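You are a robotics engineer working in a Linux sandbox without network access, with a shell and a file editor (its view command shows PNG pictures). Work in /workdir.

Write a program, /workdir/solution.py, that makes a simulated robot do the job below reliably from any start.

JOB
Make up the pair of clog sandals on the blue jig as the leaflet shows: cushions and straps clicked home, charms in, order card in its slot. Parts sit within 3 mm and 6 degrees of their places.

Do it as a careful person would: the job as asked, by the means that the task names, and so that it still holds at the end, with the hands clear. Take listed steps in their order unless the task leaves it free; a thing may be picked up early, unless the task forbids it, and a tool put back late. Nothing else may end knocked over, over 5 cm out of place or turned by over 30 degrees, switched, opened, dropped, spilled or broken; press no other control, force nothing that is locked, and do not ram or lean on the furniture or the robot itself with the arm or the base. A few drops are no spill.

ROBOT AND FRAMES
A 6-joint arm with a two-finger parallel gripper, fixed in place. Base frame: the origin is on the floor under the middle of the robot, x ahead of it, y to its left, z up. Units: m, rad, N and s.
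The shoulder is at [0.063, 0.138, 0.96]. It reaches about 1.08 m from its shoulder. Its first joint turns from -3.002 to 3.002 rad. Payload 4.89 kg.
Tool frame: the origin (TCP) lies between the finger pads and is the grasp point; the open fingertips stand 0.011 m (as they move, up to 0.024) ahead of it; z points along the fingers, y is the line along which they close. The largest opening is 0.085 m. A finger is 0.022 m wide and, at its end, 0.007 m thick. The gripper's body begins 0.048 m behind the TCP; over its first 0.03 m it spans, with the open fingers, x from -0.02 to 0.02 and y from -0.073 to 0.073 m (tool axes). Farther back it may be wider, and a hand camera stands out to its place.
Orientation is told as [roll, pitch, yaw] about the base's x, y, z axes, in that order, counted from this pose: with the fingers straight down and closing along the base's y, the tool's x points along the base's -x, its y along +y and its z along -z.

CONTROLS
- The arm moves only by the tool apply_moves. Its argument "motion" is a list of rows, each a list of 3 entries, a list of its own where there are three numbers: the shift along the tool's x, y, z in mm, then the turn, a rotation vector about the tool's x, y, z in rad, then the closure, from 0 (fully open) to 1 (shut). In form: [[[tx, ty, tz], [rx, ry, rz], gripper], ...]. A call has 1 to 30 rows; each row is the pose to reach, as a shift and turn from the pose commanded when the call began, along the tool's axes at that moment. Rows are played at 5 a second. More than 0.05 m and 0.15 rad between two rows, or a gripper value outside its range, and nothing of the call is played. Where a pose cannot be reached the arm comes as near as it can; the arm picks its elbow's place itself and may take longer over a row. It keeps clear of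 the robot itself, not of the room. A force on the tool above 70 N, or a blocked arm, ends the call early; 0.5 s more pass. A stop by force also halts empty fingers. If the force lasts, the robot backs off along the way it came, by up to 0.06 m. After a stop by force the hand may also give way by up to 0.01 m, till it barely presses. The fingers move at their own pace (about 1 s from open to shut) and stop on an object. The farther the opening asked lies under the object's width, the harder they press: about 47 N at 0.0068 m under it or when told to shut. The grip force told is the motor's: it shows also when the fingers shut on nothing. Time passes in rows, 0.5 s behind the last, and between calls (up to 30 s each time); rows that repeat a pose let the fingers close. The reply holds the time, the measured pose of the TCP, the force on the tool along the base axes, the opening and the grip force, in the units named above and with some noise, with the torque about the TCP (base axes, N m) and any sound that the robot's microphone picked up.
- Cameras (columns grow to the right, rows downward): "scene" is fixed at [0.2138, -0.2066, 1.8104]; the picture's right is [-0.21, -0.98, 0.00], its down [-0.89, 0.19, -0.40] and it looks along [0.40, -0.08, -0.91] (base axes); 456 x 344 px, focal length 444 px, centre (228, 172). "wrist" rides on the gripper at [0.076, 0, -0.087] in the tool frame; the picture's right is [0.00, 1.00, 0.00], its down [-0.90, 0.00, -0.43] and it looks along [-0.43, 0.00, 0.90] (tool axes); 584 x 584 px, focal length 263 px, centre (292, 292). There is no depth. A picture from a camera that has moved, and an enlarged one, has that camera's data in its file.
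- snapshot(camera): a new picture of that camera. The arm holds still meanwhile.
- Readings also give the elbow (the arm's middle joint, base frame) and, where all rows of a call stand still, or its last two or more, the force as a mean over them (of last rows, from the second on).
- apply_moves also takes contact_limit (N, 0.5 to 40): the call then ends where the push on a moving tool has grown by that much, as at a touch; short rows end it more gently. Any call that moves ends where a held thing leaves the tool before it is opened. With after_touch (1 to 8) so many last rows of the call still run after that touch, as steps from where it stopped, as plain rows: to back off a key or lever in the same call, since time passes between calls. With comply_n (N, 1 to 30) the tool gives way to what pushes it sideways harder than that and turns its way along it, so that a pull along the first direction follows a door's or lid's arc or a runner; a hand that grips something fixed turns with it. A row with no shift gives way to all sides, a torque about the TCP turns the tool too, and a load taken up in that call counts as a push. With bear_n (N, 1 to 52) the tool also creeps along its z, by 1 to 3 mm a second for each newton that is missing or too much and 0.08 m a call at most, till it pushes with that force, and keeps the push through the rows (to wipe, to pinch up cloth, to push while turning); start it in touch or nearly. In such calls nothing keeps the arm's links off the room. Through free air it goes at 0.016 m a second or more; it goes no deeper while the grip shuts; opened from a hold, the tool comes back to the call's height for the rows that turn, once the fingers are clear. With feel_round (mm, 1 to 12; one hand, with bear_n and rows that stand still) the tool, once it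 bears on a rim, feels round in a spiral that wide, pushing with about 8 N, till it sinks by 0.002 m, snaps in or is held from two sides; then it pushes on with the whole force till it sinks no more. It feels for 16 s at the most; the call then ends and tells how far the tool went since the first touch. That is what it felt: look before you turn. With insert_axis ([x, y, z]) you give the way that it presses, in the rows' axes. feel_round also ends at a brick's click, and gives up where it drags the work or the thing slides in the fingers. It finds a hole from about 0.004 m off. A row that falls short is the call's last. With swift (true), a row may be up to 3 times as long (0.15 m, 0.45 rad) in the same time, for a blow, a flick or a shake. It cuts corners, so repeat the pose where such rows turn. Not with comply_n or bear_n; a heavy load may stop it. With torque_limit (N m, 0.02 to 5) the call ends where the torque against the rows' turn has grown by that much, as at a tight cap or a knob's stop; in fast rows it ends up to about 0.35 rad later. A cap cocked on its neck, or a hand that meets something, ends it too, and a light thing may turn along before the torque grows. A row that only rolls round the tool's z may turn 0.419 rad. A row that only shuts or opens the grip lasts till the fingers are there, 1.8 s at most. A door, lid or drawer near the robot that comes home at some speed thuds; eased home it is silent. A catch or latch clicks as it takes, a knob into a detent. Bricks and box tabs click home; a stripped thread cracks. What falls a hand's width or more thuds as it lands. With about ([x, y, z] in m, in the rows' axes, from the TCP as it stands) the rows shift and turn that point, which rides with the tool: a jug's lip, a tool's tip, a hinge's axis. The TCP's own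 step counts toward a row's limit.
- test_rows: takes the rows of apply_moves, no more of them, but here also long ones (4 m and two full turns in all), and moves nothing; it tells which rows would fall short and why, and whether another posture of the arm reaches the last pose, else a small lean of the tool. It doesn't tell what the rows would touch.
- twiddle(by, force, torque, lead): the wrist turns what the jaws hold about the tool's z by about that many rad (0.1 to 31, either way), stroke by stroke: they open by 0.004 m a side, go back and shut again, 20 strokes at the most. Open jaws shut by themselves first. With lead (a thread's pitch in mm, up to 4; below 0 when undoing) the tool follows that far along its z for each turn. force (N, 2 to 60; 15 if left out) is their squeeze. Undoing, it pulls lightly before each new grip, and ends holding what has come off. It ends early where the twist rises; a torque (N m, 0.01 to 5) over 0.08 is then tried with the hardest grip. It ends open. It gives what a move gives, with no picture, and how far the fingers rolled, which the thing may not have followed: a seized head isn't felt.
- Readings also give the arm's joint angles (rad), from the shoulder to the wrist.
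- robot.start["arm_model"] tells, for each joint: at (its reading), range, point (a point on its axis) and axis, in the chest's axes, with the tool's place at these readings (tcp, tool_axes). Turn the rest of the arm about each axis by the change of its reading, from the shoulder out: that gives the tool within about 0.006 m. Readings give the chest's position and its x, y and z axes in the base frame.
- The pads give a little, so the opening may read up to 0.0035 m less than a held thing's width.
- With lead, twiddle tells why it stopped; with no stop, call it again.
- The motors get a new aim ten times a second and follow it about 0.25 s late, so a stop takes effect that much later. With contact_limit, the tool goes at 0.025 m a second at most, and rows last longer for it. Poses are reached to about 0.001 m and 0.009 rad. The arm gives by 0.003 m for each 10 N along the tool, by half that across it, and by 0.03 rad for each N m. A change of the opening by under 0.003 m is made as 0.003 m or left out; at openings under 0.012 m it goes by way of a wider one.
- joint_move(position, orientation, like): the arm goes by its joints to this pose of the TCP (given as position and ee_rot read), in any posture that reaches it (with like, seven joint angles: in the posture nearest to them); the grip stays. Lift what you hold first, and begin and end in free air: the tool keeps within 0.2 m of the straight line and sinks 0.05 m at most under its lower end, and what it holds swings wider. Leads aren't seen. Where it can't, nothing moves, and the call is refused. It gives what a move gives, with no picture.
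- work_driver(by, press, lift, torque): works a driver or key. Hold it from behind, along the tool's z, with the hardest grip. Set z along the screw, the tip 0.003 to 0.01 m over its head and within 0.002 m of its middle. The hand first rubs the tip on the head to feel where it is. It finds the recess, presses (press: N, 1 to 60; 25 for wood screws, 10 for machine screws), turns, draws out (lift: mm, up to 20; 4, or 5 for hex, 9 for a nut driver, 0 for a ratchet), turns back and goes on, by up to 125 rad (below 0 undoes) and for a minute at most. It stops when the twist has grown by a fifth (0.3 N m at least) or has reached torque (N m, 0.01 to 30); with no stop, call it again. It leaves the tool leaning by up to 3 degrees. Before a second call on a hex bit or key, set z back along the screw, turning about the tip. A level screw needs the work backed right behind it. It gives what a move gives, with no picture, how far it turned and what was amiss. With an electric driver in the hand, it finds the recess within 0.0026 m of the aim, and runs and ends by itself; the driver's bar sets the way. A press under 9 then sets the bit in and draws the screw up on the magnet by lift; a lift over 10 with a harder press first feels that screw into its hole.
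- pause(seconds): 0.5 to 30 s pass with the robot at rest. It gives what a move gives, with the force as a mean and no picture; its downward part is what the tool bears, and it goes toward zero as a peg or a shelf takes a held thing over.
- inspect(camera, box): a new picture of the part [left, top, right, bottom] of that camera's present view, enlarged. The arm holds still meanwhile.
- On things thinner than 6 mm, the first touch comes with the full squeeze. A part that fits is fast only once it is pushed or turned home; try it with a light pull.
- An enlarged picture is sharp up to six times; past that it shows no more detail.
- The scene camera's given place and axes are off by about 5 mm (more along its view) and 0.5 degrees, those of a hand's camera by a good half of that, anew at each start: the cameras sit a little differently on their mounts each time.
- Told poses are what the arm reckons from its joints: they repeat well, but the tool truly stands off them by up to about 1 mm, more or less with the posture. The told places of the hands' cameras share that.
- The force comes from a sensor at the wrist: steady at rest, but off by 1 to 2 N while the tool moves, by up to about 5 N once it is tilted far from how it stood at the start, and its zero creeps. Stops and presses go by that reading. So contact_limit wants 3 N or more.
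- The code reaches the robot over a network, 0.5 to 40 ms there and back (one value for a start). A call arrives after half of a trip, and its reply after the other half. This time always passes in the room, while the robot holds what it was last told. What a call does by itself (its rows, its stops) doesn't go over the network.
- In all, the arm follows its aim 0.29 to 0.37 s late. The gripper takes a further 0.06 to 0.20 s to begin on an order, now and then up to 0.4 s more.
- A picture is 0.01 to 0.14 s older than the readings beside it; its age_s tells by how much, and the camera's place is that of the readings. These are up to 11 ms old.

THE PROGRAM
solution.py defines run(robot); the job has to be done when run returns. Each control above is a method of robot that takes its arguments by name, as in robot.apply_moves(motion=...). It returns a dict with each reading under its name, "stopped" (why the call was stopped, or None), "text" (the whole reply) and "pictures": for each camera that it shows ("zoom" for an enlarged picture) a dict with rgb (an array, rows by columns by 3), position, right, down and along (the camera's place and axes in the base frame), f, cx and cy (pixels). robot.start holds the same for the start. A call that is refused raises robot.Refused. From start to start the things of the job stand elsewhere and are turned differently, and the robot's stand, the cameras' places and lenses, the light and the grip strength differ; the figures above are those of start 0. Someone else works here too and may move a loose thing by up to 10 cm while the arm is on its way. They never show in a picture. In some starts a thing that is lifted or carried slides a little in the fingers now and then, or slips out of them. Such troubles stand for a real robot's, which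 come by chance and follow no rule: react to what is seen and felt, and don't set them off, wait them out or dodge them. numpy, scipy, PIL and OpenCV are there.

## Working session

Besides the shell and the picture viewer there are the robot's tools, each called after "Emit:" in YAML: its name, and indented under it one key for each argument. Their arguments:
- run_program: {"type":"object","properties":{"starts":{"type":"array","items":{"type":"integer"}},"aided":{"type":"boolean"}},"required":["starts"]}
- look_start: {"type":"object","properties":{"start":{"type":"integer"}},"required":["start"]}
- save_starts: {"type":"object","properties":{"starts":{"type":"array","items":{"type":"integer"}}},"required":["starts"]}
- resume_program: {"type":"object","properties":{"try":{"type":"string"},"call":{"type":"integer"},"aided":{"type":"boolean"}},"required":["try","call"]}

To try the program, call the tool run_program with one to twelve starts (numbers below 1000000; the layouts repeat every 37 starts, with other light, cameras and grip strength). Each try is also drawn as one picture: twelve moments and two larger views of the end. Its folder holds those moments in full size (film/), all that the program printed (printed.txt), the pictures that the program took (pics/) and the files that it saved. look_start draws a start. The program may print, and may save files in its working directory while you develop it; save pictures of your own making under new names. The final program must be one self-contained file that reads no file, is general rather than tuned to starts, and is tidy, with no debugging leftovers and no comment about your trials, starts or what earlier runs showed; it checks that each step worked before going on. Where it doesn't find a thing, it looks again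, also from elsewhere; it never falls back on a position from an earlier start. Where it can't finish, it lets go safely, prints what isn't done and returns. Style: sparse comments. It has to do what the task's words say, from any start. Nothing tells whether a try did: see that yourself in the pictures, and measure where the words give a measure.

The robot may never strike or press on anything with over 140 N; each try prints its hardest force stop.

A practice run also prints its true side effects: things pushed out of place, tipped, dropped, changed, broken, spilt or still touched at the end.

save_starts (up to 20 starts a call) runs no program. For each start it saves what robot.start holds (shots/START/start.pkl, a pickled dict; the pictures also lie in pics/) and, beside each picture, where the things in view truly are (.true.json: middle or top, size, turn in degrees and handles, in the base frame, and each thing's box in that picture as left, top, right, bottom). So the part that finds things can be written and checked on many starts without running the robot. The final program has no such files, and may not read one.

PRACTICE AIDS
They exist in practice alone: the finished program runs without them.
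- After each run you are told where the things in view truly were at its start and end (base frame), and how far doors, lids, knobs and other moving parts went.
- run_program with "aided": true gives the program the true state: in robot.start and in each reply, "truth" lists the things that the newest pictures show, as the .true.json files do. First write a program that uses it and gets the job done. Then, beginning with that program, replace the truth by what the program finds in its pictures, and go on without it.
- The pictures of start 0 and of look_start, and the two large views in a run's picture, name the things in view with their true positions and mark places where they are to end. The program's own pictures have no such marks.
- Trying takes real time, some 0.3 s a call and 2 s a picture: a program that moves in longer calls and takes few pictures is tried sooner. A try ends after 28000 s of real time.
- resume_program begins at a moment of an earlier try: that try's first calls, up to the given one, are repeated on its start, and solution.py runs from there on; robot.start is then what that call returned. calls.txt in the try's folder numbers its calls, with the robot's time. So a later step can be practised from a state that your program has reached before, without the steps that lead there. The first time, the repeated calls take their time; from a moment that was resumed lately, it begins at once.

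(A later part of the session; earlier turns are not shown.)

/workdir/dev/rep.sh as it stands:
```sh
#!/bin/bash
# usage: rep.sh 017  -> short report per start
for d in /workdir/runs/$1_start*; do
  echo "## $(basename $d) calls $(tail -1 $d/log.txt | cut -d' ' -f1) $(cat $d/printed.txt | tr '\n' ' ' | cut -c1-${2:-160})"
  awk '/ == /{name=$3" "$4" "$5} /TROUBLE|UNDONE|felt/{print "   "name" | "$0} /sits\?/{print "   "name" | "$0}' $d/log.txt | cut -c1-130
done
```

Emit:
run_program:
  starts: [15,16,18,10,44,14,38,39,40,41,43,45]
  aided: true

```text
start 15: the program ran to its end; ended at 1296 s after 680 calls; force stops 0; side effects: none; picture: runs/021_start15/film.png
truly, at the start (base frame, m): pinned heel tip middle [0.715, 0.173, 0.771], turned -121.0 degrees; clog heel middle [0.757, -0.066, 0.757], turned -134.0 degrees; left clog sole middle [0.651, -0.091, 0.769], turned -45.0 degrees; daisy charm middle [0.637, 0.037, 0.759], turned 119.0 degrees; daisy charm middle [0.693, 0.033, 0.759], turned -56.0 degrees; stud charm middle [0.733, 0.076, 0.759], turned 53.0 degrees; pinned heel tip middle [0.206, -0.344, 0.771], turned 146.0 degrees; clog heel middle [0.286, -0.442, 0.757], turned -45.0 degrees; right clog sole middle [0.367, -0.375, 0.769], turned -45.0 degrees; daisy charm middle [0.279, -0.69, 0.75], turned -3.0 degrees; daisy charm middle [0.211, -0.491, 0.759], turned 151.0 degrees; stud charm middle [0.345, -0.731, 0.75], turned 164.0 degrees; order card middle [0.492, -0.499, 0.774], turned -135.0 degrees; heel cushion middle [0.697, -0.02, 0.753], turned -164.0 degrees; heel cushion middle [0.245, -0.508, 0.753], turned -36.0 degrees; toe strap middle [0.624, 0.119, 0.758], turned 135.0 degrees
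truly, at the end (base frame, m): left clog sole middle [0.562, -0.208, 0.783], turned -45.0 degrees; daisy charm middle [0.62, -0.252, 0.817], turned -45.0 degrees; daisy charm middle [0.601, -0.271, 0.817], turned 0.0 degrees; stud charm middle [0.582, -0.223, 0.827], turned -132.0 degrees; pinned heel tip middle [0.5, -0.145, 0.785], turned -43.0 degrees; right clog sole middle [0.484, -0.287, 0.783], turned -45.0 degrees; daisy charm middle [0.527, -0.345, 0.817], turned 135.0 degrees; daisy charm middle [0.547, -0.326, 0.817], turned 90.0 degrees; stud charm middle [0.498, -0.307, 0.827], turned 162.0 degrees; order card middle [0.626, -0.35, 0.787], turned -135.0 degrees; heel cushion middle [0.5, -0.145, 0.808], turned 135.0 degrees; heel cushion middle [0.421, -0.225, 0.808], turned -45.0 degrees; toe strap middle [0.537, -0.336, 0.795], turned -45.0 degrees; toe strap middle [0.61, -0.261, 0.795], turned -45.0 degrees; instep strap middle [0.581, -0.223, 0.8], turned 135.0 degrees; instep strap middle [0.498, -0.307, 0.8], turned 135.0 degrees
The sandals are made up.

start 16: the program ran to its end; ended at 1145 s after 623 calls; force stops 0; side effects: none; picture: runs/021_start16/film.png
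truly, at the start (base frame, m): pinned heel tip middle [0.72, -0.025, 0.771], turned -118.0 degrees; clog heel middle [0.777, -0.093, 0.757], turned 99.0 degrees; left clog sole middle [0.686, -0.198, 0.769], turned -45.0 degrees; daisy charm middle [0.764, 0.033, 0.759], turned -121.0 degrees; daisy charm middle [0.803, -0.206, 0.759], turned 87.0 degrees; stud charm middle [0.873, -0.199, 0.759], turned -158.0 degrees; pinned heel tip middle [0.254, -0.501, 0.771], turned 151.0 degrees; clog heel middle [0.367, -0.596, 0.757], turned 34.0 degrees; right clog sole middle [0.403, -0.481, 0.769], turned -45.0 degrees; daisy charm middle [0.318, -0.81, 0.75], turned 133.0 degrees; daisy charm middle [0.454, -0.693, 0.759], turned -86.0 degrees; stud charm middle [0.407, -0.706, 0.759], turned 17.0 degrees; order card middle [0.527, -0.605, 0.774], turned -135.0 degrees; heel cushion middle [0.831, 0.002, 0.752], turned 122.0 degrees; heel cushion middle [0.173, -0.562, 0.753], turned -162.0 degrees; toe strap middle [0.825, -0.312, 0.764], turned -80.0 degrees
truly, at the end (base frame, m): clog heel middle [0.535, -0.251, 0.779], turned -45.0 degrees; left clog sole middle [0.598, -0.313, 0.783], turned -45.0 degrees; daisy charm middle [0.562, -0.452, 0.817], turned 90.0 degrees; daisy charm middle [0.657, -0.356, 0.817], turned 46.0 degrees; stud charm middle [0.618, -0.327, 0.827], turned -156.0 degrees; clog heel middle [0.456, -0.331, 0.779], turned -45.0 degrees; right clog sole middle [0.518, -0.393, 0.783], turned -45.0 degrees; daisy charm middle [0.581, -0.432, 0.817], turned 132.0 degrees; daisy charm middle [0.638, -0.376, 0.817], turned 1.0 degrees; stud charm middle [0.533, -0.412, 0.827], turned -54.0 degrees; order card middle [0.661, -0.456, 0.787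], turned -135.0 degrees; heel cushion middle [0.536, -0.251, 0.808], turned -45.0 degrees; heel cushion middle [0.456, -0.331, 0.808], turned -45.0 degrees; toe strap middle [0.648, -0.366, 0.795], turned -44.0 degrees; toe strap middle [0.572, -0.442, 0.795], turned -45.0 degrees; instep strap middle [0.533, -0.412, 0.8], turned 135.0 degrees
The sandals are made up.

start 18: the program ran to its end; ended at 1184 s after 634 calls; force stops 0; side effects: none; picture: runs/021_start18/film.png
truly, at the start (base frame, m): pinned heel tip middle [0.794, 0.055, 0.771], turned -131.0 degrees; clog heel middle [0.824, -0.046, 0.757], turned -45.0 degrees; left clog sole middle [0.757, -0.127, 0.769], turned -45.0 degrees; daisy charm middle [1.037, -0.074, 0.759], turned -144.0 degrees; daisy charm middle [0.931, -0.247, 0.759], turned -150.0 degrees; stud charm middle [1.004, -0.144, 0.759], turned 90.0 degrees; pinned heel tip middle [0.302, -0.395, 0.771], turned 168.0 degrees; clog heel middle [0.304, -0.601, 0.754], turned 84.0 degrees; right clog sole middle [0.473, -0.41, 0.769], turned -45.0 degrees; daisy charm middle [0.496, -0.577, 0.759], turned 176.0 degrees; stud charm middle [0.321, -0.519, 0.759], turned -45.0 degrees; order card middle [0.598, -0.534, 0.774], turned -135.0 degrees; heel cushion middle [0.868, 0.079, 0.753], turned -43.0 degrees; heel cushion middle [0.243, -0.506, 0.753], turned 17.0 degrees; toe strap middle [0.914, -0.101, 0.764], turned -96.0 degrees; toe strap middle [0.455, -0.549, 0.769], turned -45.0 degrees
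truly, at the end (base frame, m): pinned heel tip middle [0.607, -0.181, 0.785], turned -45.0 degrees; clog heel middle [0.607, -0.182, 0.779], turned -45.0 degrees; left clog sole middle [0.669, -0.244, 0.783], turned -45.0 degrees; daisy charm middle [0.633, -0.381, 0.817], turned 45.0 degrees; daisy charm middle [0.709, -0.307, 0.817], turned 0.0 degrees; stud charm middle [0.604, -0.342, 0.827], turned 176.0 degrees; pinned heel tip middle [0.527, -0.26, 0.785], turned -45.0 degrees; clog heel middle [0.528, -0.26, 0.779], turned -44.0 degrees; right clog sole middle [0.589, -0.322, 0.783], turned -45.0 degrees; daisy charm middle [0.728, -0.287, 0.817], turned -45.0 degrees; daisy charm middle [0.652, -0.362, 0.817], turned -45.0 degrees; stud charm middle [0.689, -0.258, 0.827], turned -107.0 degrees; order card middle [0.732, -0.385, 0.787], turned -135.0 degrees; heel cushion middle [0.607, -0.181, 0.808], turned -44.0 degrees; heel cushion middle [0.527, -0.26, 0.808], turned -46.0 degrees; toe strap middle [0.718, -0.297, 0.795], turned 135.0 degrees
The sandals are made up.

start 10: the program ran to its end; ended at 1071 s after 602 calls; force stops 0; side effects: none; picture: runs/021_start10/film.png
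truly, at the start (base frame, m): pinned heel tip middle [0.743, 0.06, 0.771], turned 116.0 degrees; clog heel middle [0.712, -0.077, 0.757], turned 139.0 degrees; left clog sole middle [0.615, -0.127, 0.769], turned -45.0 degrees; daisy charm middle [0.583, 0.006, 0.759], turned 164.0 degrees; stud charm middle [0.702, 0.011, 0.759], turned 93.0 degrees; pinned heel tip middle [0.154, -0.589, 0.769], turned -140.0 degrees; clog heel middle [0.251, -0.477, 0.757], turned -45.0 degrees; right clog sole middle [0.332, -0.41, 0.769], turned -45.0 degrees; daisy charm middle [0.125, -0.472, 0.759], turned 50.0 degrees; daisy charm middle [0.499, -0.537, 0.759], turned 132.0 degrees; stud charm middle [0.187, -0.496, 0.759], turned 114.0 degrees; order card middle [0.457, -0.534, 0.774], turned -135.0 degrees; heel cushion middle [0.669, 0.096, 0.753], turned 140.0 degrees; heel cushion middle [0.127, -0.431, 0.753], turned 1.0 degrees; toe strap middle [0.777, -0.25, 0.764], turned -46.0 degrees; toe strap middle [0.332, -0.538, 0.764], turned 13.0 degrees
truly, at the end (base frame, m): pinned heel tip middle [0.464, -0.18, 0.785], turned -45.0 degrees; clog heel middle [0.464, -0.18, 0.779], turned -45.0 degrees; left clog sole middle [0.526, -0.242, 0.783], turned -45.0 degrees; daisy charm middle [0.566, -0.305, 0.817], turned -134.0 degrees; daisy charm middle [0.493, -0.381, 0.817], turned -134.0 degrees; stud charm middle [0.546, -0.257, 0.827], turned 157.0 degrees; clog heel middle [0.387, -0.26, 0.779], turned -45.0 degrees; right clog sole middle [0.449, -0.322, 0.783], turned -45.0 degrees; daisy charm middle [0.512, -0.362, 0.817], turned 45.0 degrees; daisy charm middle [0.585, -0.286, 0.817], turned -179.0 degrees; stud charm middle [0.464, -0.342, 0.827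], turned -156.0 degrees; order card middle [0.591, -0.386, 0.787], turned -135.0 degrees; heel cushion middle [0.464, -0.18, 0.808], turned -45.0 degrees; heel cushion middle [0.387, -0.26, 0.808], turned 134.0 degrees; toe strap middle [0.502, -0.371, 0.795], turned -45.0 degrees; toe strap middle [0.576, -0.295, 0.795], turned -44.0 degrees
The sandals are made up.

start 44: the program ran to its end; ended at 1234 s after 678 calls; force stops 0; side effects: none; picture: runs/021_start44/film.png
truly, at the start (base frame, m): pinned heel tip middle [0.833, 0.081, 0.769], turned 134.0 degrees; clog heel middle [0.928, -0.201, 0.754], turned 49.0 degrees; left clog sole middle [0.694, -0.156, 0.769], turned -40.0 degrees; daisy charm middle [0.656, 0.03, 0.759], turned -151.0 degrees; daisy charm middle [0.84, 0.004, 0.759], turned 98.0 degrees; stud charm middle [0.788, 0.037, 0.759], turned -134.0 degrees; pinned heel tip middle [0.233, -0.445, 0.771], turned -151.0 degrees; clog heel middle [0.339, -0.507, 0.757], turned -47.0 degrees; right clog sole middle [0.403, -0.41, 0.769], turned -45.0 degrees; daisy charm middle [0.282, -0.627, 0.759], turned -41.0 degrees; daisy charm middle [0.416, -0.691, 0.759], turned 6.0 degrees; stud charm middle [0.465, -0.635, 0.759], turned 85.0 degrees; order card middle [0.527, -0.534, 0.774], turned -135.0 degrees; heel cushion middle [0.776, -0.028, 0.753], turned -159.0 degrees; heel cushion middle [0.192, -0.523, 0.753], turned -29.0 degrees; toe strap middle [0.883, -0.131, 0.764], turned 102.0 degrees
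truly, at the end (base frame, m): clog heel middle [0.457, -0.259, 0.779], turned -45.0 degrees; left clog sole middle [0.597, -0.243, 0.783], turned -45.0 degrees; daisy charm middle [0.656, -0.287, 0.817], turned -135.0 degrees; daisy charm middle [0.637, -0.305, 0.817], turned 1.0 degrees; stud charm middle [0.616, -0.257, 0.827], turned 84.0 degrees; clog heel middle [0.534, -0.181, 0.779], turned -45.0 degrees; right clog sole middle [0.518, -0.321, 0.783], turned -45.0 degrees; daisy charm middle [0.562, -0.381, 0.817], turned 134.0 degrees; daisy charm middle [0.581, -0.362, 0.817], turned 134.0 degrees; stud charm middle [0.533, -0.342, 0.827], turned -171.0 degrees; order card middle [0.661, -0.385, 0.787], turned -136.0 degrees; heel cushion middle [0.535, -0.181, 0.808], turned -45.0 degrees; heel cushion middle [0.457, -0.259, 0.808], turned -45.0 degrees; toe strap middle [0.572, -0.371, 0.795], turned -46.0 degrees; toe strap middle [0.646, -0.296, 0.795], turned 135.0 degrees; instep strap middle [0.617, -0.257, 0.8], turned 135.0 degrees
The sandals are made up.

start 14: the program ran to its end; ended at 1084 s after 597 calls; force stops 0; side effects: none; picture: runs/021_start14/film.png
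truly, at the start (base frame, m): pinned heel tip middle [0.795, -0.018, 0.771], turned -45.0 degrees; clog heel middle [0.859, -0.081, 0.757], turned -45.0 degrees; left clog sole middle [0.792, -0.162, 0.769], turned -45.0 degrees; daisy charm middle [0.897, 0.021, 0.759], turned 90.0 degrees; pinned heel tip middle [0.333, -0.438, 0.771], turned -173.0 degrees; clog heel middle [0.234, -0.52, 0.755], turned 70.0 degrees; right clog sole middle [0.509, -0.446, 0.769], turned -45.0 degrees; daisy charm middle [0.499, -0.66, 0.759], turned -69.0 degrees; stud charm middle [0.44, -0.576, 0.759], turned -55.0 degrees; order card middle [0.633, -0.57, 0.774], turned -135.0 degrees; heel cushion middle [0.825, 0.062, 0.753], turned -111.0 degrees; heel cushion middle [0.341, -0.59, 0.753], turned 118.0 degrees; toe strap middle [0.922, -0.055, 0.764], turned -137.0 degrees; toe strap middle [0.452, -0.51, 0.764], turned -129.0 degrees; instep strap middle [1.037, -0.189, 0.76], turned 22.0 degrees; instep strap middle [0.58, -0.69, 0.758], turned -65.0 degrees
truly, at the end (base frame, m): pinned heel tip middle [0.642, -0.216, 0.785], turned -45.0 degrees; left clog sole middle [0.704, -0.279, 0.783], turned -45.0 degrees; daisy charm middle [0.668, -0.415, 0.817], turned -136.0 degrees; daisy charm middle [0.744, -0.342, 0.817], turned 135.0 degrees; stud charm middle [0.724, -0.293, 0.827], turned 98.0 degrees; pinned heel tip middle [0.562, -0.294, 0.785], turned -45.0 degrees; clog heel middle [0.562, -0.295, 0.779], turned -45.0 degrees; right clog sole middle [0.624, -0.357, 0.783], turned -45.0 degrees; daisy charm middle [0.763, -0.322, 0.817], turned -44.0 degrees; daisy charm middle [0.687, -0.396, 0.817], turned -45.0 degrees; stud charm middle [0.639, -0.376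, 0.827], turned 79.0 degrees; order card middle [0.767, -0.421, 0.787], turned -135.0 degrees; heel cushion middle [0.642, -0.216, 0.808], turned -45.0 degrees; heel cushion middle [0.562, -0.295, 0.808], turned -45.0 degrees; toe strap middle [0.677, -0.406, 0.795], turned -45.0 degrees; toe strap middle [0.753, -0.332, 0.795], turned -45.0 degrees
The sandals are made up.

start 38: the program ran to its end; ended at 1180 s after 660 calls; force stops 0; side effects: none; picture: runs/021_start38/film.png
truly, at the start (base frame, m): pinned heel tip middle [0.653, 0.009, 0.771], turned 142.0 degrees; clog heel middle [0.713, 0.069, 0.757], turned 129.0 degrees; left clog sole middle [0.615, -0.127, 0.769], turned -45.0 degrees; daisy charm middle [0.774, -0.081, 0.759], turned 174.0 degrees; daisy charm middle [0.941, -0.151, 0.75], turned -36.0 degrees; stud charm middle [0.766, -0.008, 0.759], turned -117.0 degrees; pinned heel tip middle [0.177, -0.431, 0.771], turned -10.0 degrees; clog heel middle [0.251, -0.477, 0.757], turned -45.0 degrees; right clog sole middle [0.332, -0.41, 0.769], turned -45.0 degrees; daisy charm middle [0.173, -0.584, 0.759], turned 163.0 degrees; daisy charm middle [0.193, -0.548, 0.759], turned -50.0 degrees; stud charm middle [0.313, -0.501, 0.759], turned 78.0 degrees; order card middle [0.457, -0.534, 0.774], turned -135.0 degrees; heel cushion middle [0.661, 0.141, 0.751], turned -136.0 degrees; heel cushion middle [0.078, -0.455, 0.753], turned 91.0 degrees; toe strap middle [0.824, -0.237, 0.76], turned -45.0 degrees
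truly, at the end (base frame, m): pinned heel tip middle [0.465, -0.181, 0.785], turned -45.0 degrees; clog heel middle [0.465, -0.181, 0.779], turned -45.0 degrees; left clog sole middle [0.527, -0.243, 0.783], turned -45.0 degrees; daisy charm middle [0.586, -0.286, 0.817], turned -89.0 degrees; daisy charm middle [0.493, -0.381, 0.817], turned 139.0 degrees; stud charm middle [0.547, -0.258, 0.827], turned -74.0 degrees; pinned heel tip middle [0.386, -0.26, 0.785], turned -45.0 degrees; clog heel middle [0.386, -0.261, 0.779], turned -45.0 degrees; right clog sole middle [0.448, -0.323, 0.783], turned -45.0 degrees; daisy charm middle [0.511, -0.362, 0.817], turned -134.0 degrees; daisy charm middle [0.567, -0.305, 0.817], turned 1.0 degrees; stud charm middle [0.463, -0.342, 0.827], turned -177.0 degrees; order card middle [0.591, -0.386, 0.787], turned -135.0 degrees; heel cushion middle [0.465, -0.181, 0.808], turned -44.0 degrees; heel cushion middle [0.386, -0.261, 0.808], turned -44.0 degrees; toe strap middle [0.576, -0.296, 0.795], turned -45.0 degrees
The sandals are made up.

start 39: the program ran to its end; ended at 1967 s after 1112 calls; force stops 0; side effects: none; picture: runs/021_start39/film.png
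truly, at the start (base frame, m): pinned heel tip middle [0.893, 0.005, 0.771], turned -132.0 degrees; clog heel middle [0.921, -0.154, 0.757], turned -146.0 degrees; left clog sole middle [0.757, -0.127, 0.769], turned -45.0 degrees; daisy charm middle [0.849, 0.079, 0.759], turned -53.0 degrees; pinned heel tip middle [0.357, -0.436, 0.771], turned 124.0 degrees; clog heel middle [0.389, -0.53, 0.757], turned -42.0 degrees; right clog sole middle [0.473, -0.41, 0.769], turned -45.0 degrees; daisy charm middle [0.373, -0.639, 0.757], turned -43.0 degrees; daisy charm middle [0.31, -0.518, 0.759], turned 103.0 degrees; stud charm middle [0.233, -0.523, 0.75], turned -156.0 degrees; order card middle [0.598, -0.534, 0.774], turned -135.0 degrees; heel cushion middle [0.832, 0.049, 0.753], turned 149.0 degrees; heel cushion middle [0.251, -0.445, 0.753], turned 84.0 degrees; toe strap middle [0.753, 0.026, 0.764], turned 56.0 degrees; toe strap middle [0.469, -0.693, 0.764], turned -44.0 degrees; instep strap middle [1.056, -0.121, 0.757], turned 13.0 degrees
truly, at the end (base frame, m): left clog sole middle [0.669, -0.244, 0.783], turned -45.0 degrees; daisy charm middle [0.634, -0.38, 0.817], turned 177.0 degrees; daisy charm middle [0.728, -0.287, 0.817], turned 45.0 degrees; stud charm middle [0.69, -0.259, 0.827], turned 122.0 degrees; pinned heel tip middle [0.527, -0.259, 0.785], turned -45.0 degrees; clog heel middle [0.527, -0.259, 0.779], turned -45.0 degrees; right clog sole middle [0.59, -0.321, 0.783], turned -45.0 degrees; daisy charm middle [0.653, -0.361, 0.817], turned 44.0 degrees; daisy charm middle [0.709, -0.307, 0.817], turned 90.0 degrees; stud charm middle [0.605, -0.341, 0.827], turned -80.0 degrees; order card middle [0.733, -0.386, 0.787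], turned -135.0 degrees; heel cushion middle [0.607, -0.181, 0.808], turned 134.0 degrees; heel cushion middle [0.528, -0.259, 0.808], turned -45.0 degrees; toe strap middle [0.719, -0.297, 0.795], turned -45.0 degrees; toe strap middle [0.643, -0.371, 0.795], turned -45.0 degrees; instep strap middle [0.605, -0.341, 0.8], turned 135.0 degrees
Stopped: the order card could not be fitted
Traceback (most recent call last):
  File "solution.py", line 2047, in run
    job.assemble()
    ~~~~~~~~~~~~^^
  File "solution.py", line 2010, in assemble
    raise Trouble(f'the {step.name} could not be fitted')
<run_path>.Trouble: the order card could not be fitted
Not done: order card

start 40: the program ran to its end; ended at 1028 s after 623 calls; force stops 0; side effects: none; picture: runs/021_start40/film.png
truly, at the start (base frame, m): pinned heel tip middle [0.773, 0.024, 0.771], turned 58.0 degrees; clog heel middle [0.854, -0.091, 0.757], turned 174.0 degrees; left clog sole middle [0.757, -0.127, 0.769], turned -45.0 degrees; daisy charm middle [0.855, -0.279, 0.759], turned 130.0 degrees; daisy charm middle [0.933, 0.056, 0.748], turned 68.0 degrees; stud charm middle [0.892, 0.024, 0.759], turned -24.0 degrees; pinned heel tip middle [0.288, -0.583, 0.769], turned -83.0 degrees; clog heel middle [0.392, -0.477, 0.757], turned -45.0 degrees; right clog sole middle [0.473, -0.41, 0.769], turned -45.0 degrees; daisy charm middle [0.404, -0.577, 0.759], turned -154.0 degrees; daisy charm middle [0.322, -0.508, 0.759], turned 159.0 degrees; stud charm middle [0.456, -0.65, 0.759], turned -21.0 degrees; order card middle [0.598, -0.534, 0.774], turned -135.0 degrees; heel cushion middle [0.851, 0.056, 0.753], turned -39.0 degrees; heel cushion middle [0.257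, -0.453, 0.753], turned -79.0 degrees; toe strap middle [0.979, -0.229, 0.758], turned -45.0 degrees
truly, at the end (base frame, m): clog heel middle [0.607, -0.181, 0.779], turned -45.0 degrees; left clog sole middle [0.669, -0.243, 0.783], turned -45.0 degrees; daisy charm middle [0.727, -0.287, 0.817], turned -90.0 degrees; daisy charm middle [0.634, -0.381, 0.817], turned -90.0 degrees; stud charm middle [0.689, -0.257, 0.827], turned -59.0 degrees; right clog sole middle [0.59, -0.322, 0.783], turned -45.0 degrees; daisy charm middle [0.709, -0.305, 0.817], turned -180.0 degrees; daisy charm middle [0.653, -0.362, 0.817], turned 135.0 degrees; stud charm middle [0.605, -0.342, 0.827], turned -6.0 degrees; order card middle [0.732, -0.386, 0.787], turned -135.0 degrees; heel cushion middle [0.607, -0.181, 0.808], turned -45.0 degrees; heel cushion middle [0.527, -0.259, 0.808], turned -44.0 degrees; toe strap middle [0.718, -0.296, 0.795], turned -45.0 degrees; toe strap middle [0.643, -0.371, 0.795], turned -45.0 degrees; instep strap middle [0.689, -0.258, 0.8], turned 134.0 degrees; instep strap middle [0.605, -0.341, 0.8], turned 135.0 degrees
The sandals are made up.

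start 41: the program ran to its end; ended at 990 s after 587 calls; force stops 0; side effects: none; picture: runs/021_start41/film.png
truly, at the start (base frame, m): pinned heel tip middle [0.701, -0.01, 0.771], turned 29.0 degrees; clog heel middle [0.613, -0.061, 0.757], turned -105.0 degrees; left clog sole middle [0.58, -0.162, 0.769], turned -45.0 degrees; daisy charm middle [0.712, -0.305, 0.759], turned -6.0 degrees; daisy charm middle [0.696, 0.09, 0.75], turned 137.0 degrees; stud charm middle [0.781, -0.274, 0.75], turned -121.0 degrees; pinned heel tip middle [0.152, -0.449, 0.771], turned -45.0 degrees; clog heel middle [0.215, -0.512, 0.757], turned -45.0 degrees; right clog sole middle [0.313, -0.452, 0.769], turned -55.0 degrees; daisy charm middle [0.126, -0.546, 0.759], turned 115.0 degrees; order card middle [0.421, -0.57, 0.774], turned -135.0 degrees; heel cushion middle [0.607, 0.069, 0.753], turned 80.0 degrees; heel cushion middle [0.116, -0.621, 0.75], turned 120.0 degrees; toe strap middle [0.731, -0.179, 0.764], turned 60.0 degrees; toe strap middle [0.275, -0.622, 0.764], turned -104.0 degrees; instep strap middle [0.835, -0.215, 0.759], turned -45.0 degrees
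truly, at the end (base frame, m): clog heel middle [0.429, -0.217, 0.779], turned -45.0 degrees; left clog sole middle [0.492, -0.279, 0.783], turned -45.0 degrees; daisy charm middle [0.55, -0.324, 0.817], turned 90.0 degrees; daisy charm middle [0.457, -0.417, 0.817], turned 138.0 degrees; stud charm middle [0.512, -0.294, 0.827], turned 9.0 degrees; pinned heel tip middle [0.35, -0.296, 0.785], turned -45.0 degrees; clog heel middle [0.35, -0.297, 0.779], turned -45.0 degrees; right clog sole middle [0.413, -0.359, 0.783], turned -45.0 degrees; daisy charm middle [0.476, -0.398, 0.817], turned -180.0 degrees; daisy charm middle [0.531, -0.343, 0.817], turned 90.0 degrees; stud charm middle [0.428, -0.379, 0.827], turned -31.0 degrees; order card middle [0.555, -0.42, 0.787], turned -135.0 degrees; heel cushion middle [0.43, -0.217, 0.808], turned 135.0 degrees; heel cushion middle [0.35, -0.296, 0.808], turned 135.0 degrees; toe strap middle [0.541, -0.333, 0.795], turned -45.0 degrees; toe strap middle [0.467, -0.408, 0.795], turned -45.0 degrees
The sandals are made up.

start 43: the program ran to its end; ended at 1012 s after 577 calls; force stops 0; side effects: none; picture: runs/021_start43/film.png
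truly, at the start (base frame, m): pinned heel tip middle [0.583, -0.018, 0.771], turned -45.0 degrees; clog heel middle [0.711, -0.013, 0.757], turned 82.0 degrees; left clog sole middle [0.58, -0.162, 0.769], turned -45.0 degrees; daisy charm middle [0.435, -0.079, 0.75], turned 70.0 degrees; daisy charm middle [0.797, -0.141, 0.759], turned 68.0 degrees; stud charm middle [0.73, -0.154, 0.759], turned -47.0 degrees; pinned heel tip middle [0.127, -0.449, 0.771], turned -157.0 degrees; clog heel middle [0.215, -0.513, 0.757], turned -45.0 degrees; right clog sole middle [0.297, -0.446, 0.769], turned -45.0 degrees; daisy charm middle [0.202, -0.679, 0.757], turned -179.0 degrees; daisy charm middle [0.098, -0.56, 0.759], turned 100.0 degrees; stud charm middle [0.385, -0.638, 0.759], turned 169.0 degrees; order card middle [0.421, -0.57, 0.774], turned -135.0 degrees; heel cushion middle [0.596, 0.07, 0.753], turned 59.0 degrees; heel cushion middle [0.145, -0.558, 0.753], turned -68.0 degrees; toe strap middle [0.681, -0.126, 0.764], turned -32.0 degrees
truly, at the end (base frame, m): pinned heel tip middle [0.43, -0.216, 0.785], turned -45.0 degrees; clog heel middle [0.43, -0.216, 0.779], turned -45.0 degrees; left clog sole middle [0.492, -0.278, 0.783], turned -45.0 degrees; daisy charm middle [0.551, -0.321, 0.817], turned 134.0 degrees; daisy charm middle [0.532, -0.341, 0.817], turned 89.0 degrees; stud charm middle [0.512, -0.293, 0.827], turned 21.0 degrees; clog heel middle [0.35, -0.296, 0.779], turned -44.0 degrees; right clog sole middle [0.413, -0.358, 0.783], turned -44.0 degrees; daisy charm middle [0.476, -0.397, 0.817], turned -89.0 degrees; daisy charm middle [0.457, -0.416, 0.817], turned 91.0 degrees; stud charm middle [0.428, -0.377, 0.827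], turned -136.0 degrees; order card middle [0.555, -0.421, 0.787], turned -135.0 degrees; heel cushion middle [0.43, -0.216, 0.808], turned 135.0 degrees; heel cushion middle [0.35, -0.296, 0.808], turned 135.0 degrees; toe strap middle [0.541, -0.331, 0.795], turned -46.0 degrees; toe strap middle [0.467, -0.406, 0.795], turned -44.0 degrees
The sandals are made up.

start 45: the program ran to its end; ended at 1304 s after 728 calls; force stops 0; side effects: none; picture: runs/021_start45/film.png
truly, at the start (base frame, m): pinned heel tip middle [0.571, 0.014, 0.771], turned -146.0 degrees; clog heel middle [0.697, -0.086, 0.757], turned 104.0 degrees; left clog sole middle [0.58, -0.162, 0.769], turned -45.0 degrees; daisy charm middle [0.708, 0.04, 0.759], turned 59.0 degrees; daisy charm middle [0.663, 0.081, 0.759], turned -17.0 degrees; stud charm middle [0.613, -0.032, 0.759], turned 114.0 degrees; pinned heel tip middle [0.169, -0.57, 0.771], turned -37.0 degrees; clog heel middle [0.394, -0.667, 0.754], turned -164.0 degrees; right clog sole middle [0.297, -0.446, 0.769], turned -45.0 degrees; daisy charm middle [0.105, -0.503, 0.759], turned 60.0 degrees; daisy charm middle [0.246, -0.494, 0.759], turned -65.0 degrees; stud charm middle [0.184, -0.757, 0.748], turned -119.0 degrees; order card middle [0.421, -0.57, 0.774], turned -135.0 degrees; heel cushion middle [0.651, 0.049, 0.753], turned -45.0 degrees; heel cushion middle [0.047, -0.548, 0.751], turned 125.0 degrees; toe strap middle [0.711, -0.286, 0.764], turned 97.0 degrees
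truly, at the end (base frame, m): clog heel middle [0.43, -0.217, 0.779], turned -45.0 degrees; left clog sole middle [0.492, -0.279, 0.783], turned -45.0 degrees; daisy charm middle [0.552, -0.322, 0.817], turned -134.0 degrees; daisy charm middle [0.458, -0.417, 0.817], turned 45.0 degrees; stud charm middle [0.512, -0.294, 0.827], turned -171.0 degrees; pinned heel tip middle [0.35, -0.296, 0.785], turned -45.0 degrees; clog heel middle [0.35, -0.297, 0.779], turned -45.0 degrees; right clog sole middle [0.413, -0.358, 0.783], turned -44.0 degrees; daisy charm middle [0.477, -0.397, 0.817], turned 1.0 degrees; daisy charm middle [0.532, -0.342, 0.817], turned 91.0 degrees; stud charm middle [0.428, -0.482, 0.758], turned -116.0 degrees; order card middle [0.421, -0.57, 0.774], turned -135.0 degrees; heel cushion middle [0.43, -0.217, 0.808], turned -45.0 degrees; heel cushion middle [0.35, -0.296, 0.808], turned 134.0 degrees; toe strap middle [0.467, -0.407, 0.795], turned -45.0 degrees; toe strap middle [0.542, -0.332, 0.795], turned 136.0 degrees
Stopped: the right stud could not be fitted
Traceback (most recent call last):
  File "solution.py", line 2047, in run
    job.assemble()
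    ~~~~~~~~~~~~^^
  File "solution.py", line 2010, in assemble
    raise Trouble(f'the {step.name} could not be fitted')
<run_path>.Trouble: the right stud could not be fitted
Not done: right stud, order card
```

```bash
cd /workdir && dev/rep.sh 021 30 | cut -c1-125 | awk 'BEGIN{n=0} /^##/{n=0} {n++; if(n<=16) print}'; grep -h "straightened" runs/021_*/log.txt; grep -l "leant" runs/021_*/text.txt
```

```text
## 021_start10 calls c600 The sandals are made up. 
   right instep strap | c399 sits? 0.80 1.39 0.33 [0.1 -0.3 1.4]
## 021_start14 calls c595 The sandals are made up. 
   right instep strap | c393 sits? 0.81 1.69 0.31 [-0.3 -0.1 1.7]
## 021_start15 calls c678 The sandals are made up. 
   left heel tip | c66    felt None
   left heel tip | c78    felt stopped in row 3: it sank and bears again, or is held from two sides; the commanded pose is no
   left instep strap | c351 sits? 0.79 1.81 0.26 [-0.8 -0.2 1.5]
   right instep strap | c398 sits? 0.76 1.44 0.39 [0.0 -0.1 1.4]
## 021_start16 calls c621 The sandals are made up. 
   left instep strap | c381    felt stopped in row 3: it sank and bears again, or is held from two sides; the commanded pose 
   right instep strap | c417 sits? 0.80 1.60 0.31 [-0.3 -0.1 1.6]
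   order card 1 | c595 sits? 0.92 1.81 1.16 [-0.5 0.2 -1.5]
## 021_start18 calls c632 The sandals are made up. 
   left toe strap | c259 sits? 0.88 1.71 0.18 [0.0 -0.1 1.7]
   left instep strap | c344 sits? 0.79 1.79 0.25 [0.0 0.3 1.8]
   right stud 1 | c553 TROUBLE the arm fell short
## 021_start38 calls c658 The sandals are made up. 
   right cushion 1 | c233 sits? 0.73 1.36 0.58 [0.7 0.4 1.1]
   order card 1 | c637 sits? 0.72 1.70 1.24 [0.0 0.2 -1.6]
## 021_start39 calls c1110 Stopped: the order card could 
   left instep strap | c366 sits? 0.75 1.44 0.33 [-0.4 -0.0 1.4]
   right instep strap | c418 sits? 0.73 1.56 0.28 [-0.5 -0.5 1.4]
   order card 1 | c631 sits? 0.91 1.44 3.95 [-0.4 -0.8 -0.6]
   order card 1 | c640 sits? 0.97 2.30 3.96 [-0.4 0.6 -1.8]
   order card 1 | c640 UNDONE order card
   order card 3 | c669 TROUBLE stopped in row 4: the held thing left the tool; the commanded pose is now the measured one
   order card 6 | c711 TROUBLE the order card is not where it was seen
## 021_start40 calls c621 The sandals are made up. 
   right instep strap | c352 sits? 0.81 1.60 0.25 [-0.1 -0.0 1.6]
   order card 1 | c532 sits? 0.97 1.65 3.75 [0.1 -0.3 -0.9]
   order card 1 | c541 sits? 0.64 5.37 1.85 [-0.4 0.4 5.2]
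   order card 1 | c541 UNDONE order card
## 021_start41 calls c585 The sandals are made up. 
   left cushion 1 | c195 sits? 0.65 1.87 0.41 [0.5 -0.3 1.8]
   right instep strap | c381 sits? 0.81 1.18 0.52 [-0.1 -0.2 1.1]
## 021_start43 calls c575 The sandals are made up. 
## 021_start44 calls c676 The sandals are made up. 
   left heel tip | c68    felt None
   left heel 1 | c115 TROUBLE stopped in row 6: the held thing left the tool; the commanded pose is now the measured one
   left toe strap | c274 TROUBLE the arm fell short
   left instep strap | c405 sits? 0.79 1.26 0.37 [0.1 0.4 1.2]
   left daisy 1 | c470 TROUBLE stopped in row 12: the held thing left the tool; the commanded pose is now the measured one
## 021_start45 calls c726 Stopped: the right stud could 
   left sole 1 | c147 TROUBLE the left sole has moved
   left toe strap | c282 sits? 0.92 1.61 0.10 [-0.1 0.5 1.5]
   right instep strap | c405 sits? 0.83 1.29 0.14 [0.6 -0.4 1.1]
   right stud 1 | c542 TROUBLE stopped in row 13: the held thing left the tool; the commanded pose is now the measured one
   right stud 4 | c587 TROUBLE the stud cannot be taken
   right stud 6 | c604 TROUBLE the stud cannot be taken
   right stud 8 | c621 TROUBLE the stud cannot be taken
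   right stud 10 | c638 TROUBLE the stud cannot be taken
   right stud 12 | c655 TROUBLE the stud cannot be taken
   right stud 14 | c672 TROUBLE the stud cannot be taken
   right stud 16 | c689 TROUBLE the stud cannot be taken
   right stud 18 | c706 TROUBLE the stud cannot be taken
   right stud 20 | c723 TROUBLE the stud cannot be taken
```

```bash
cd /workdir && sed -n '/== order card 1$/,$p' runs/021_start39/log.txt | grep -v "trace\|AUDIT" | cut -c1-150 | head -64; echo; sed -n '/== right stud 4$/,$p' runs/021_start45/log.txt | grep -v "trace" | cut -c1-150 | head -8
```

```text
c606 == order card 1
c612    shot 179 examine order card 0.83
c612 examined order card 0.83 [147.3 -200.2 3.4]r[0.1 -5.3 0.2] tilt 5.28 moved [-0.8 0.1 0.3]
c612 plan direct cost 0.08 w 1.60 gap 6.00 short 0.00 slants 5.28 0.00 place [135.0 -0.1 18.0]r[0.0 -0.0 -0.0]
c614    shot 180 hover order card 0.92
c614 hover 0.92 [0.3 -0.0 0.0] [0.0 -0.5 -0.1]
c616 gripped 1.50 of 1.60 force 41.00 [-1.5 0.1 -0.3] None [0.3 0.2 0.1]
c619 in hand 0.98 0.98 [-0.3 0.1 -0.1] [0.0 -0.1 -0.1]
c619    shot 181 in hand order card 0.98
c621 refit jig 0.74 0.17 [0.1 0.0] 0.01 -> [0.2 0.0] 0.00
c621    shot 182 refit jig 0.74
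c623    landed 0 [-0.2 0.2 -0.1] [0.2 0.0 0.0]
c624    lowered [-0.2 -0.1 -1.6] short 0 [0.1 -0.2 0.6] stopped in row 18: the force on the tool changed by as much 
c627 refit order card 0.54 1.00 [0.2 0.2] -0.40 -> [135.4 0.2] -0.40
c627    shot 183 refit order card 0.54
c631 refit jig 0.80 0.17 [0.1 -0.2] -0.06 -> [0.3 -0.2] -0.05
c631    shot 184 refit jig 0.80
c631    shot 185 sits order card 0.91
c631 sits? 0.91 1.44 3.95 [-0.4 -0.8 -0.6]
c636 refit order card 0.65 1.00 [0.6 -0.0] 0.18 -> [135.8 -0.3] 0.12
c636    shot 189 refit order card 0.65
c640 refit jig 0.72 0.20 [-0.3 0.1] -0.04 -> [-0.1 -0.1] -0.10
c640    shot 190 refit jig 0.72
c640    shot 191 sits order card 0.97
c640 sits? 0.97 2.30 3.96 [-0.4 0.6 -1.8]
c640 UNDONE order card
c643 refit stud 0.79 0.75 [-0.6 0.4] -0.17 -> [13.3 -58.6] 134.53
c643    shot 192 refit stud 0.79
c646 refit stud 0.81 0.75 [0.0 -0.2] -0.02 -> [15.3 59.3] -134.90
c646    shot 193 refit stud 0.81
c649 refit daisy 0.92 0.80 [0.0 0.4] -1.68 -> [61.5 -65.6] 132.97
c649    shot 194 refit daisy 0.92
c652 refit daisy 0.92 0.80 [0.6 0.2] -0.38 -> [62.3 -38.8] 179.27
c652    shot 195 refit daisy 0.92
c655 refit daisy 0.93 0.80 [0.1 -0.2] -0.29 -> [63.3 39.8] 44.90
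c655    shot 196 refit daisy 0.93
c658 refit daisy 0.93 0.80 [0.1 -0.4] -0.12 -> [63.2 66.6] 90.07
c658    shot 197 refit daisy 0.93
c658 == order card 3
c664    shot 201 examine order card 0.84
c664 examined order card 0.84 [135.4 -0.2 16.6]r[-0.1 3.2 -0.1] tilt 3.16 moved [0.5 -0.5 0.5]
c664 plan direct cost 0.05 w 1.60 gap 6.00 short 0.00 slants 3.16 0.00 place [134.9 -0.3 18.0]r[0.0 0.0 -0.1]
c666    shot 202 hover order card 1.01
c666 hover 1.01 [-0.4 0.2 -0.0] [-0.0 0.6 -0.0]
c668 gripped 1.50 of 1.60 force 41.10 [-1.4 -0.2 -0.5] None [0.2 0.3 0.4]
c669 TROUBLE stopped in row 4: the held thing left the tool; the commanded pose is now the measured one
c675    shot 203 round
c675 missing [('order card', 1)]
c675 == order card 5
c705    shot 207 survey order card 0.45
c705 missing [] least (np.float64(0.45), 'order card')
c705 == order card 6
c711    shot 211 examine order card -0.13
c711 examined order card -0.13 [147.5 -199.3 1.1]r[-1.3 0.1 0.7] tilt 1.30 moved [1.2 1.0 -1.9]
c711 TROUBLE the order card is not where it was seen
c717    shot 212 round
c717 missing [('order card', 1)]
c717 == order card 8
c747    shot 216 survey
c747 missing [('order card', 1)] least 0
c747 == order card 9
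c777    shot 220 survey
c777 missing [('order card', 1)] least 0
c777 == order card 10

c578 == right stud 4
c587    shot 154 examine stud 0.87
c587 examined stud 0.87 [98.5 -130.0 9.9]r[9.2 -90.1 19.2] tilt 90.04 moved [-0.3 0.0 0.8]
c587 TROUBLE the stud cannot be taken
c593    shot 155 round order card 0.85 stud 0.87
c593 missing []
c596 refit daisy 0.92 0.80 [0.3 -0.1] -0.18 -> [63.9 -65.6] 90.10
c596    shot 156 refit daisy 0.92
```

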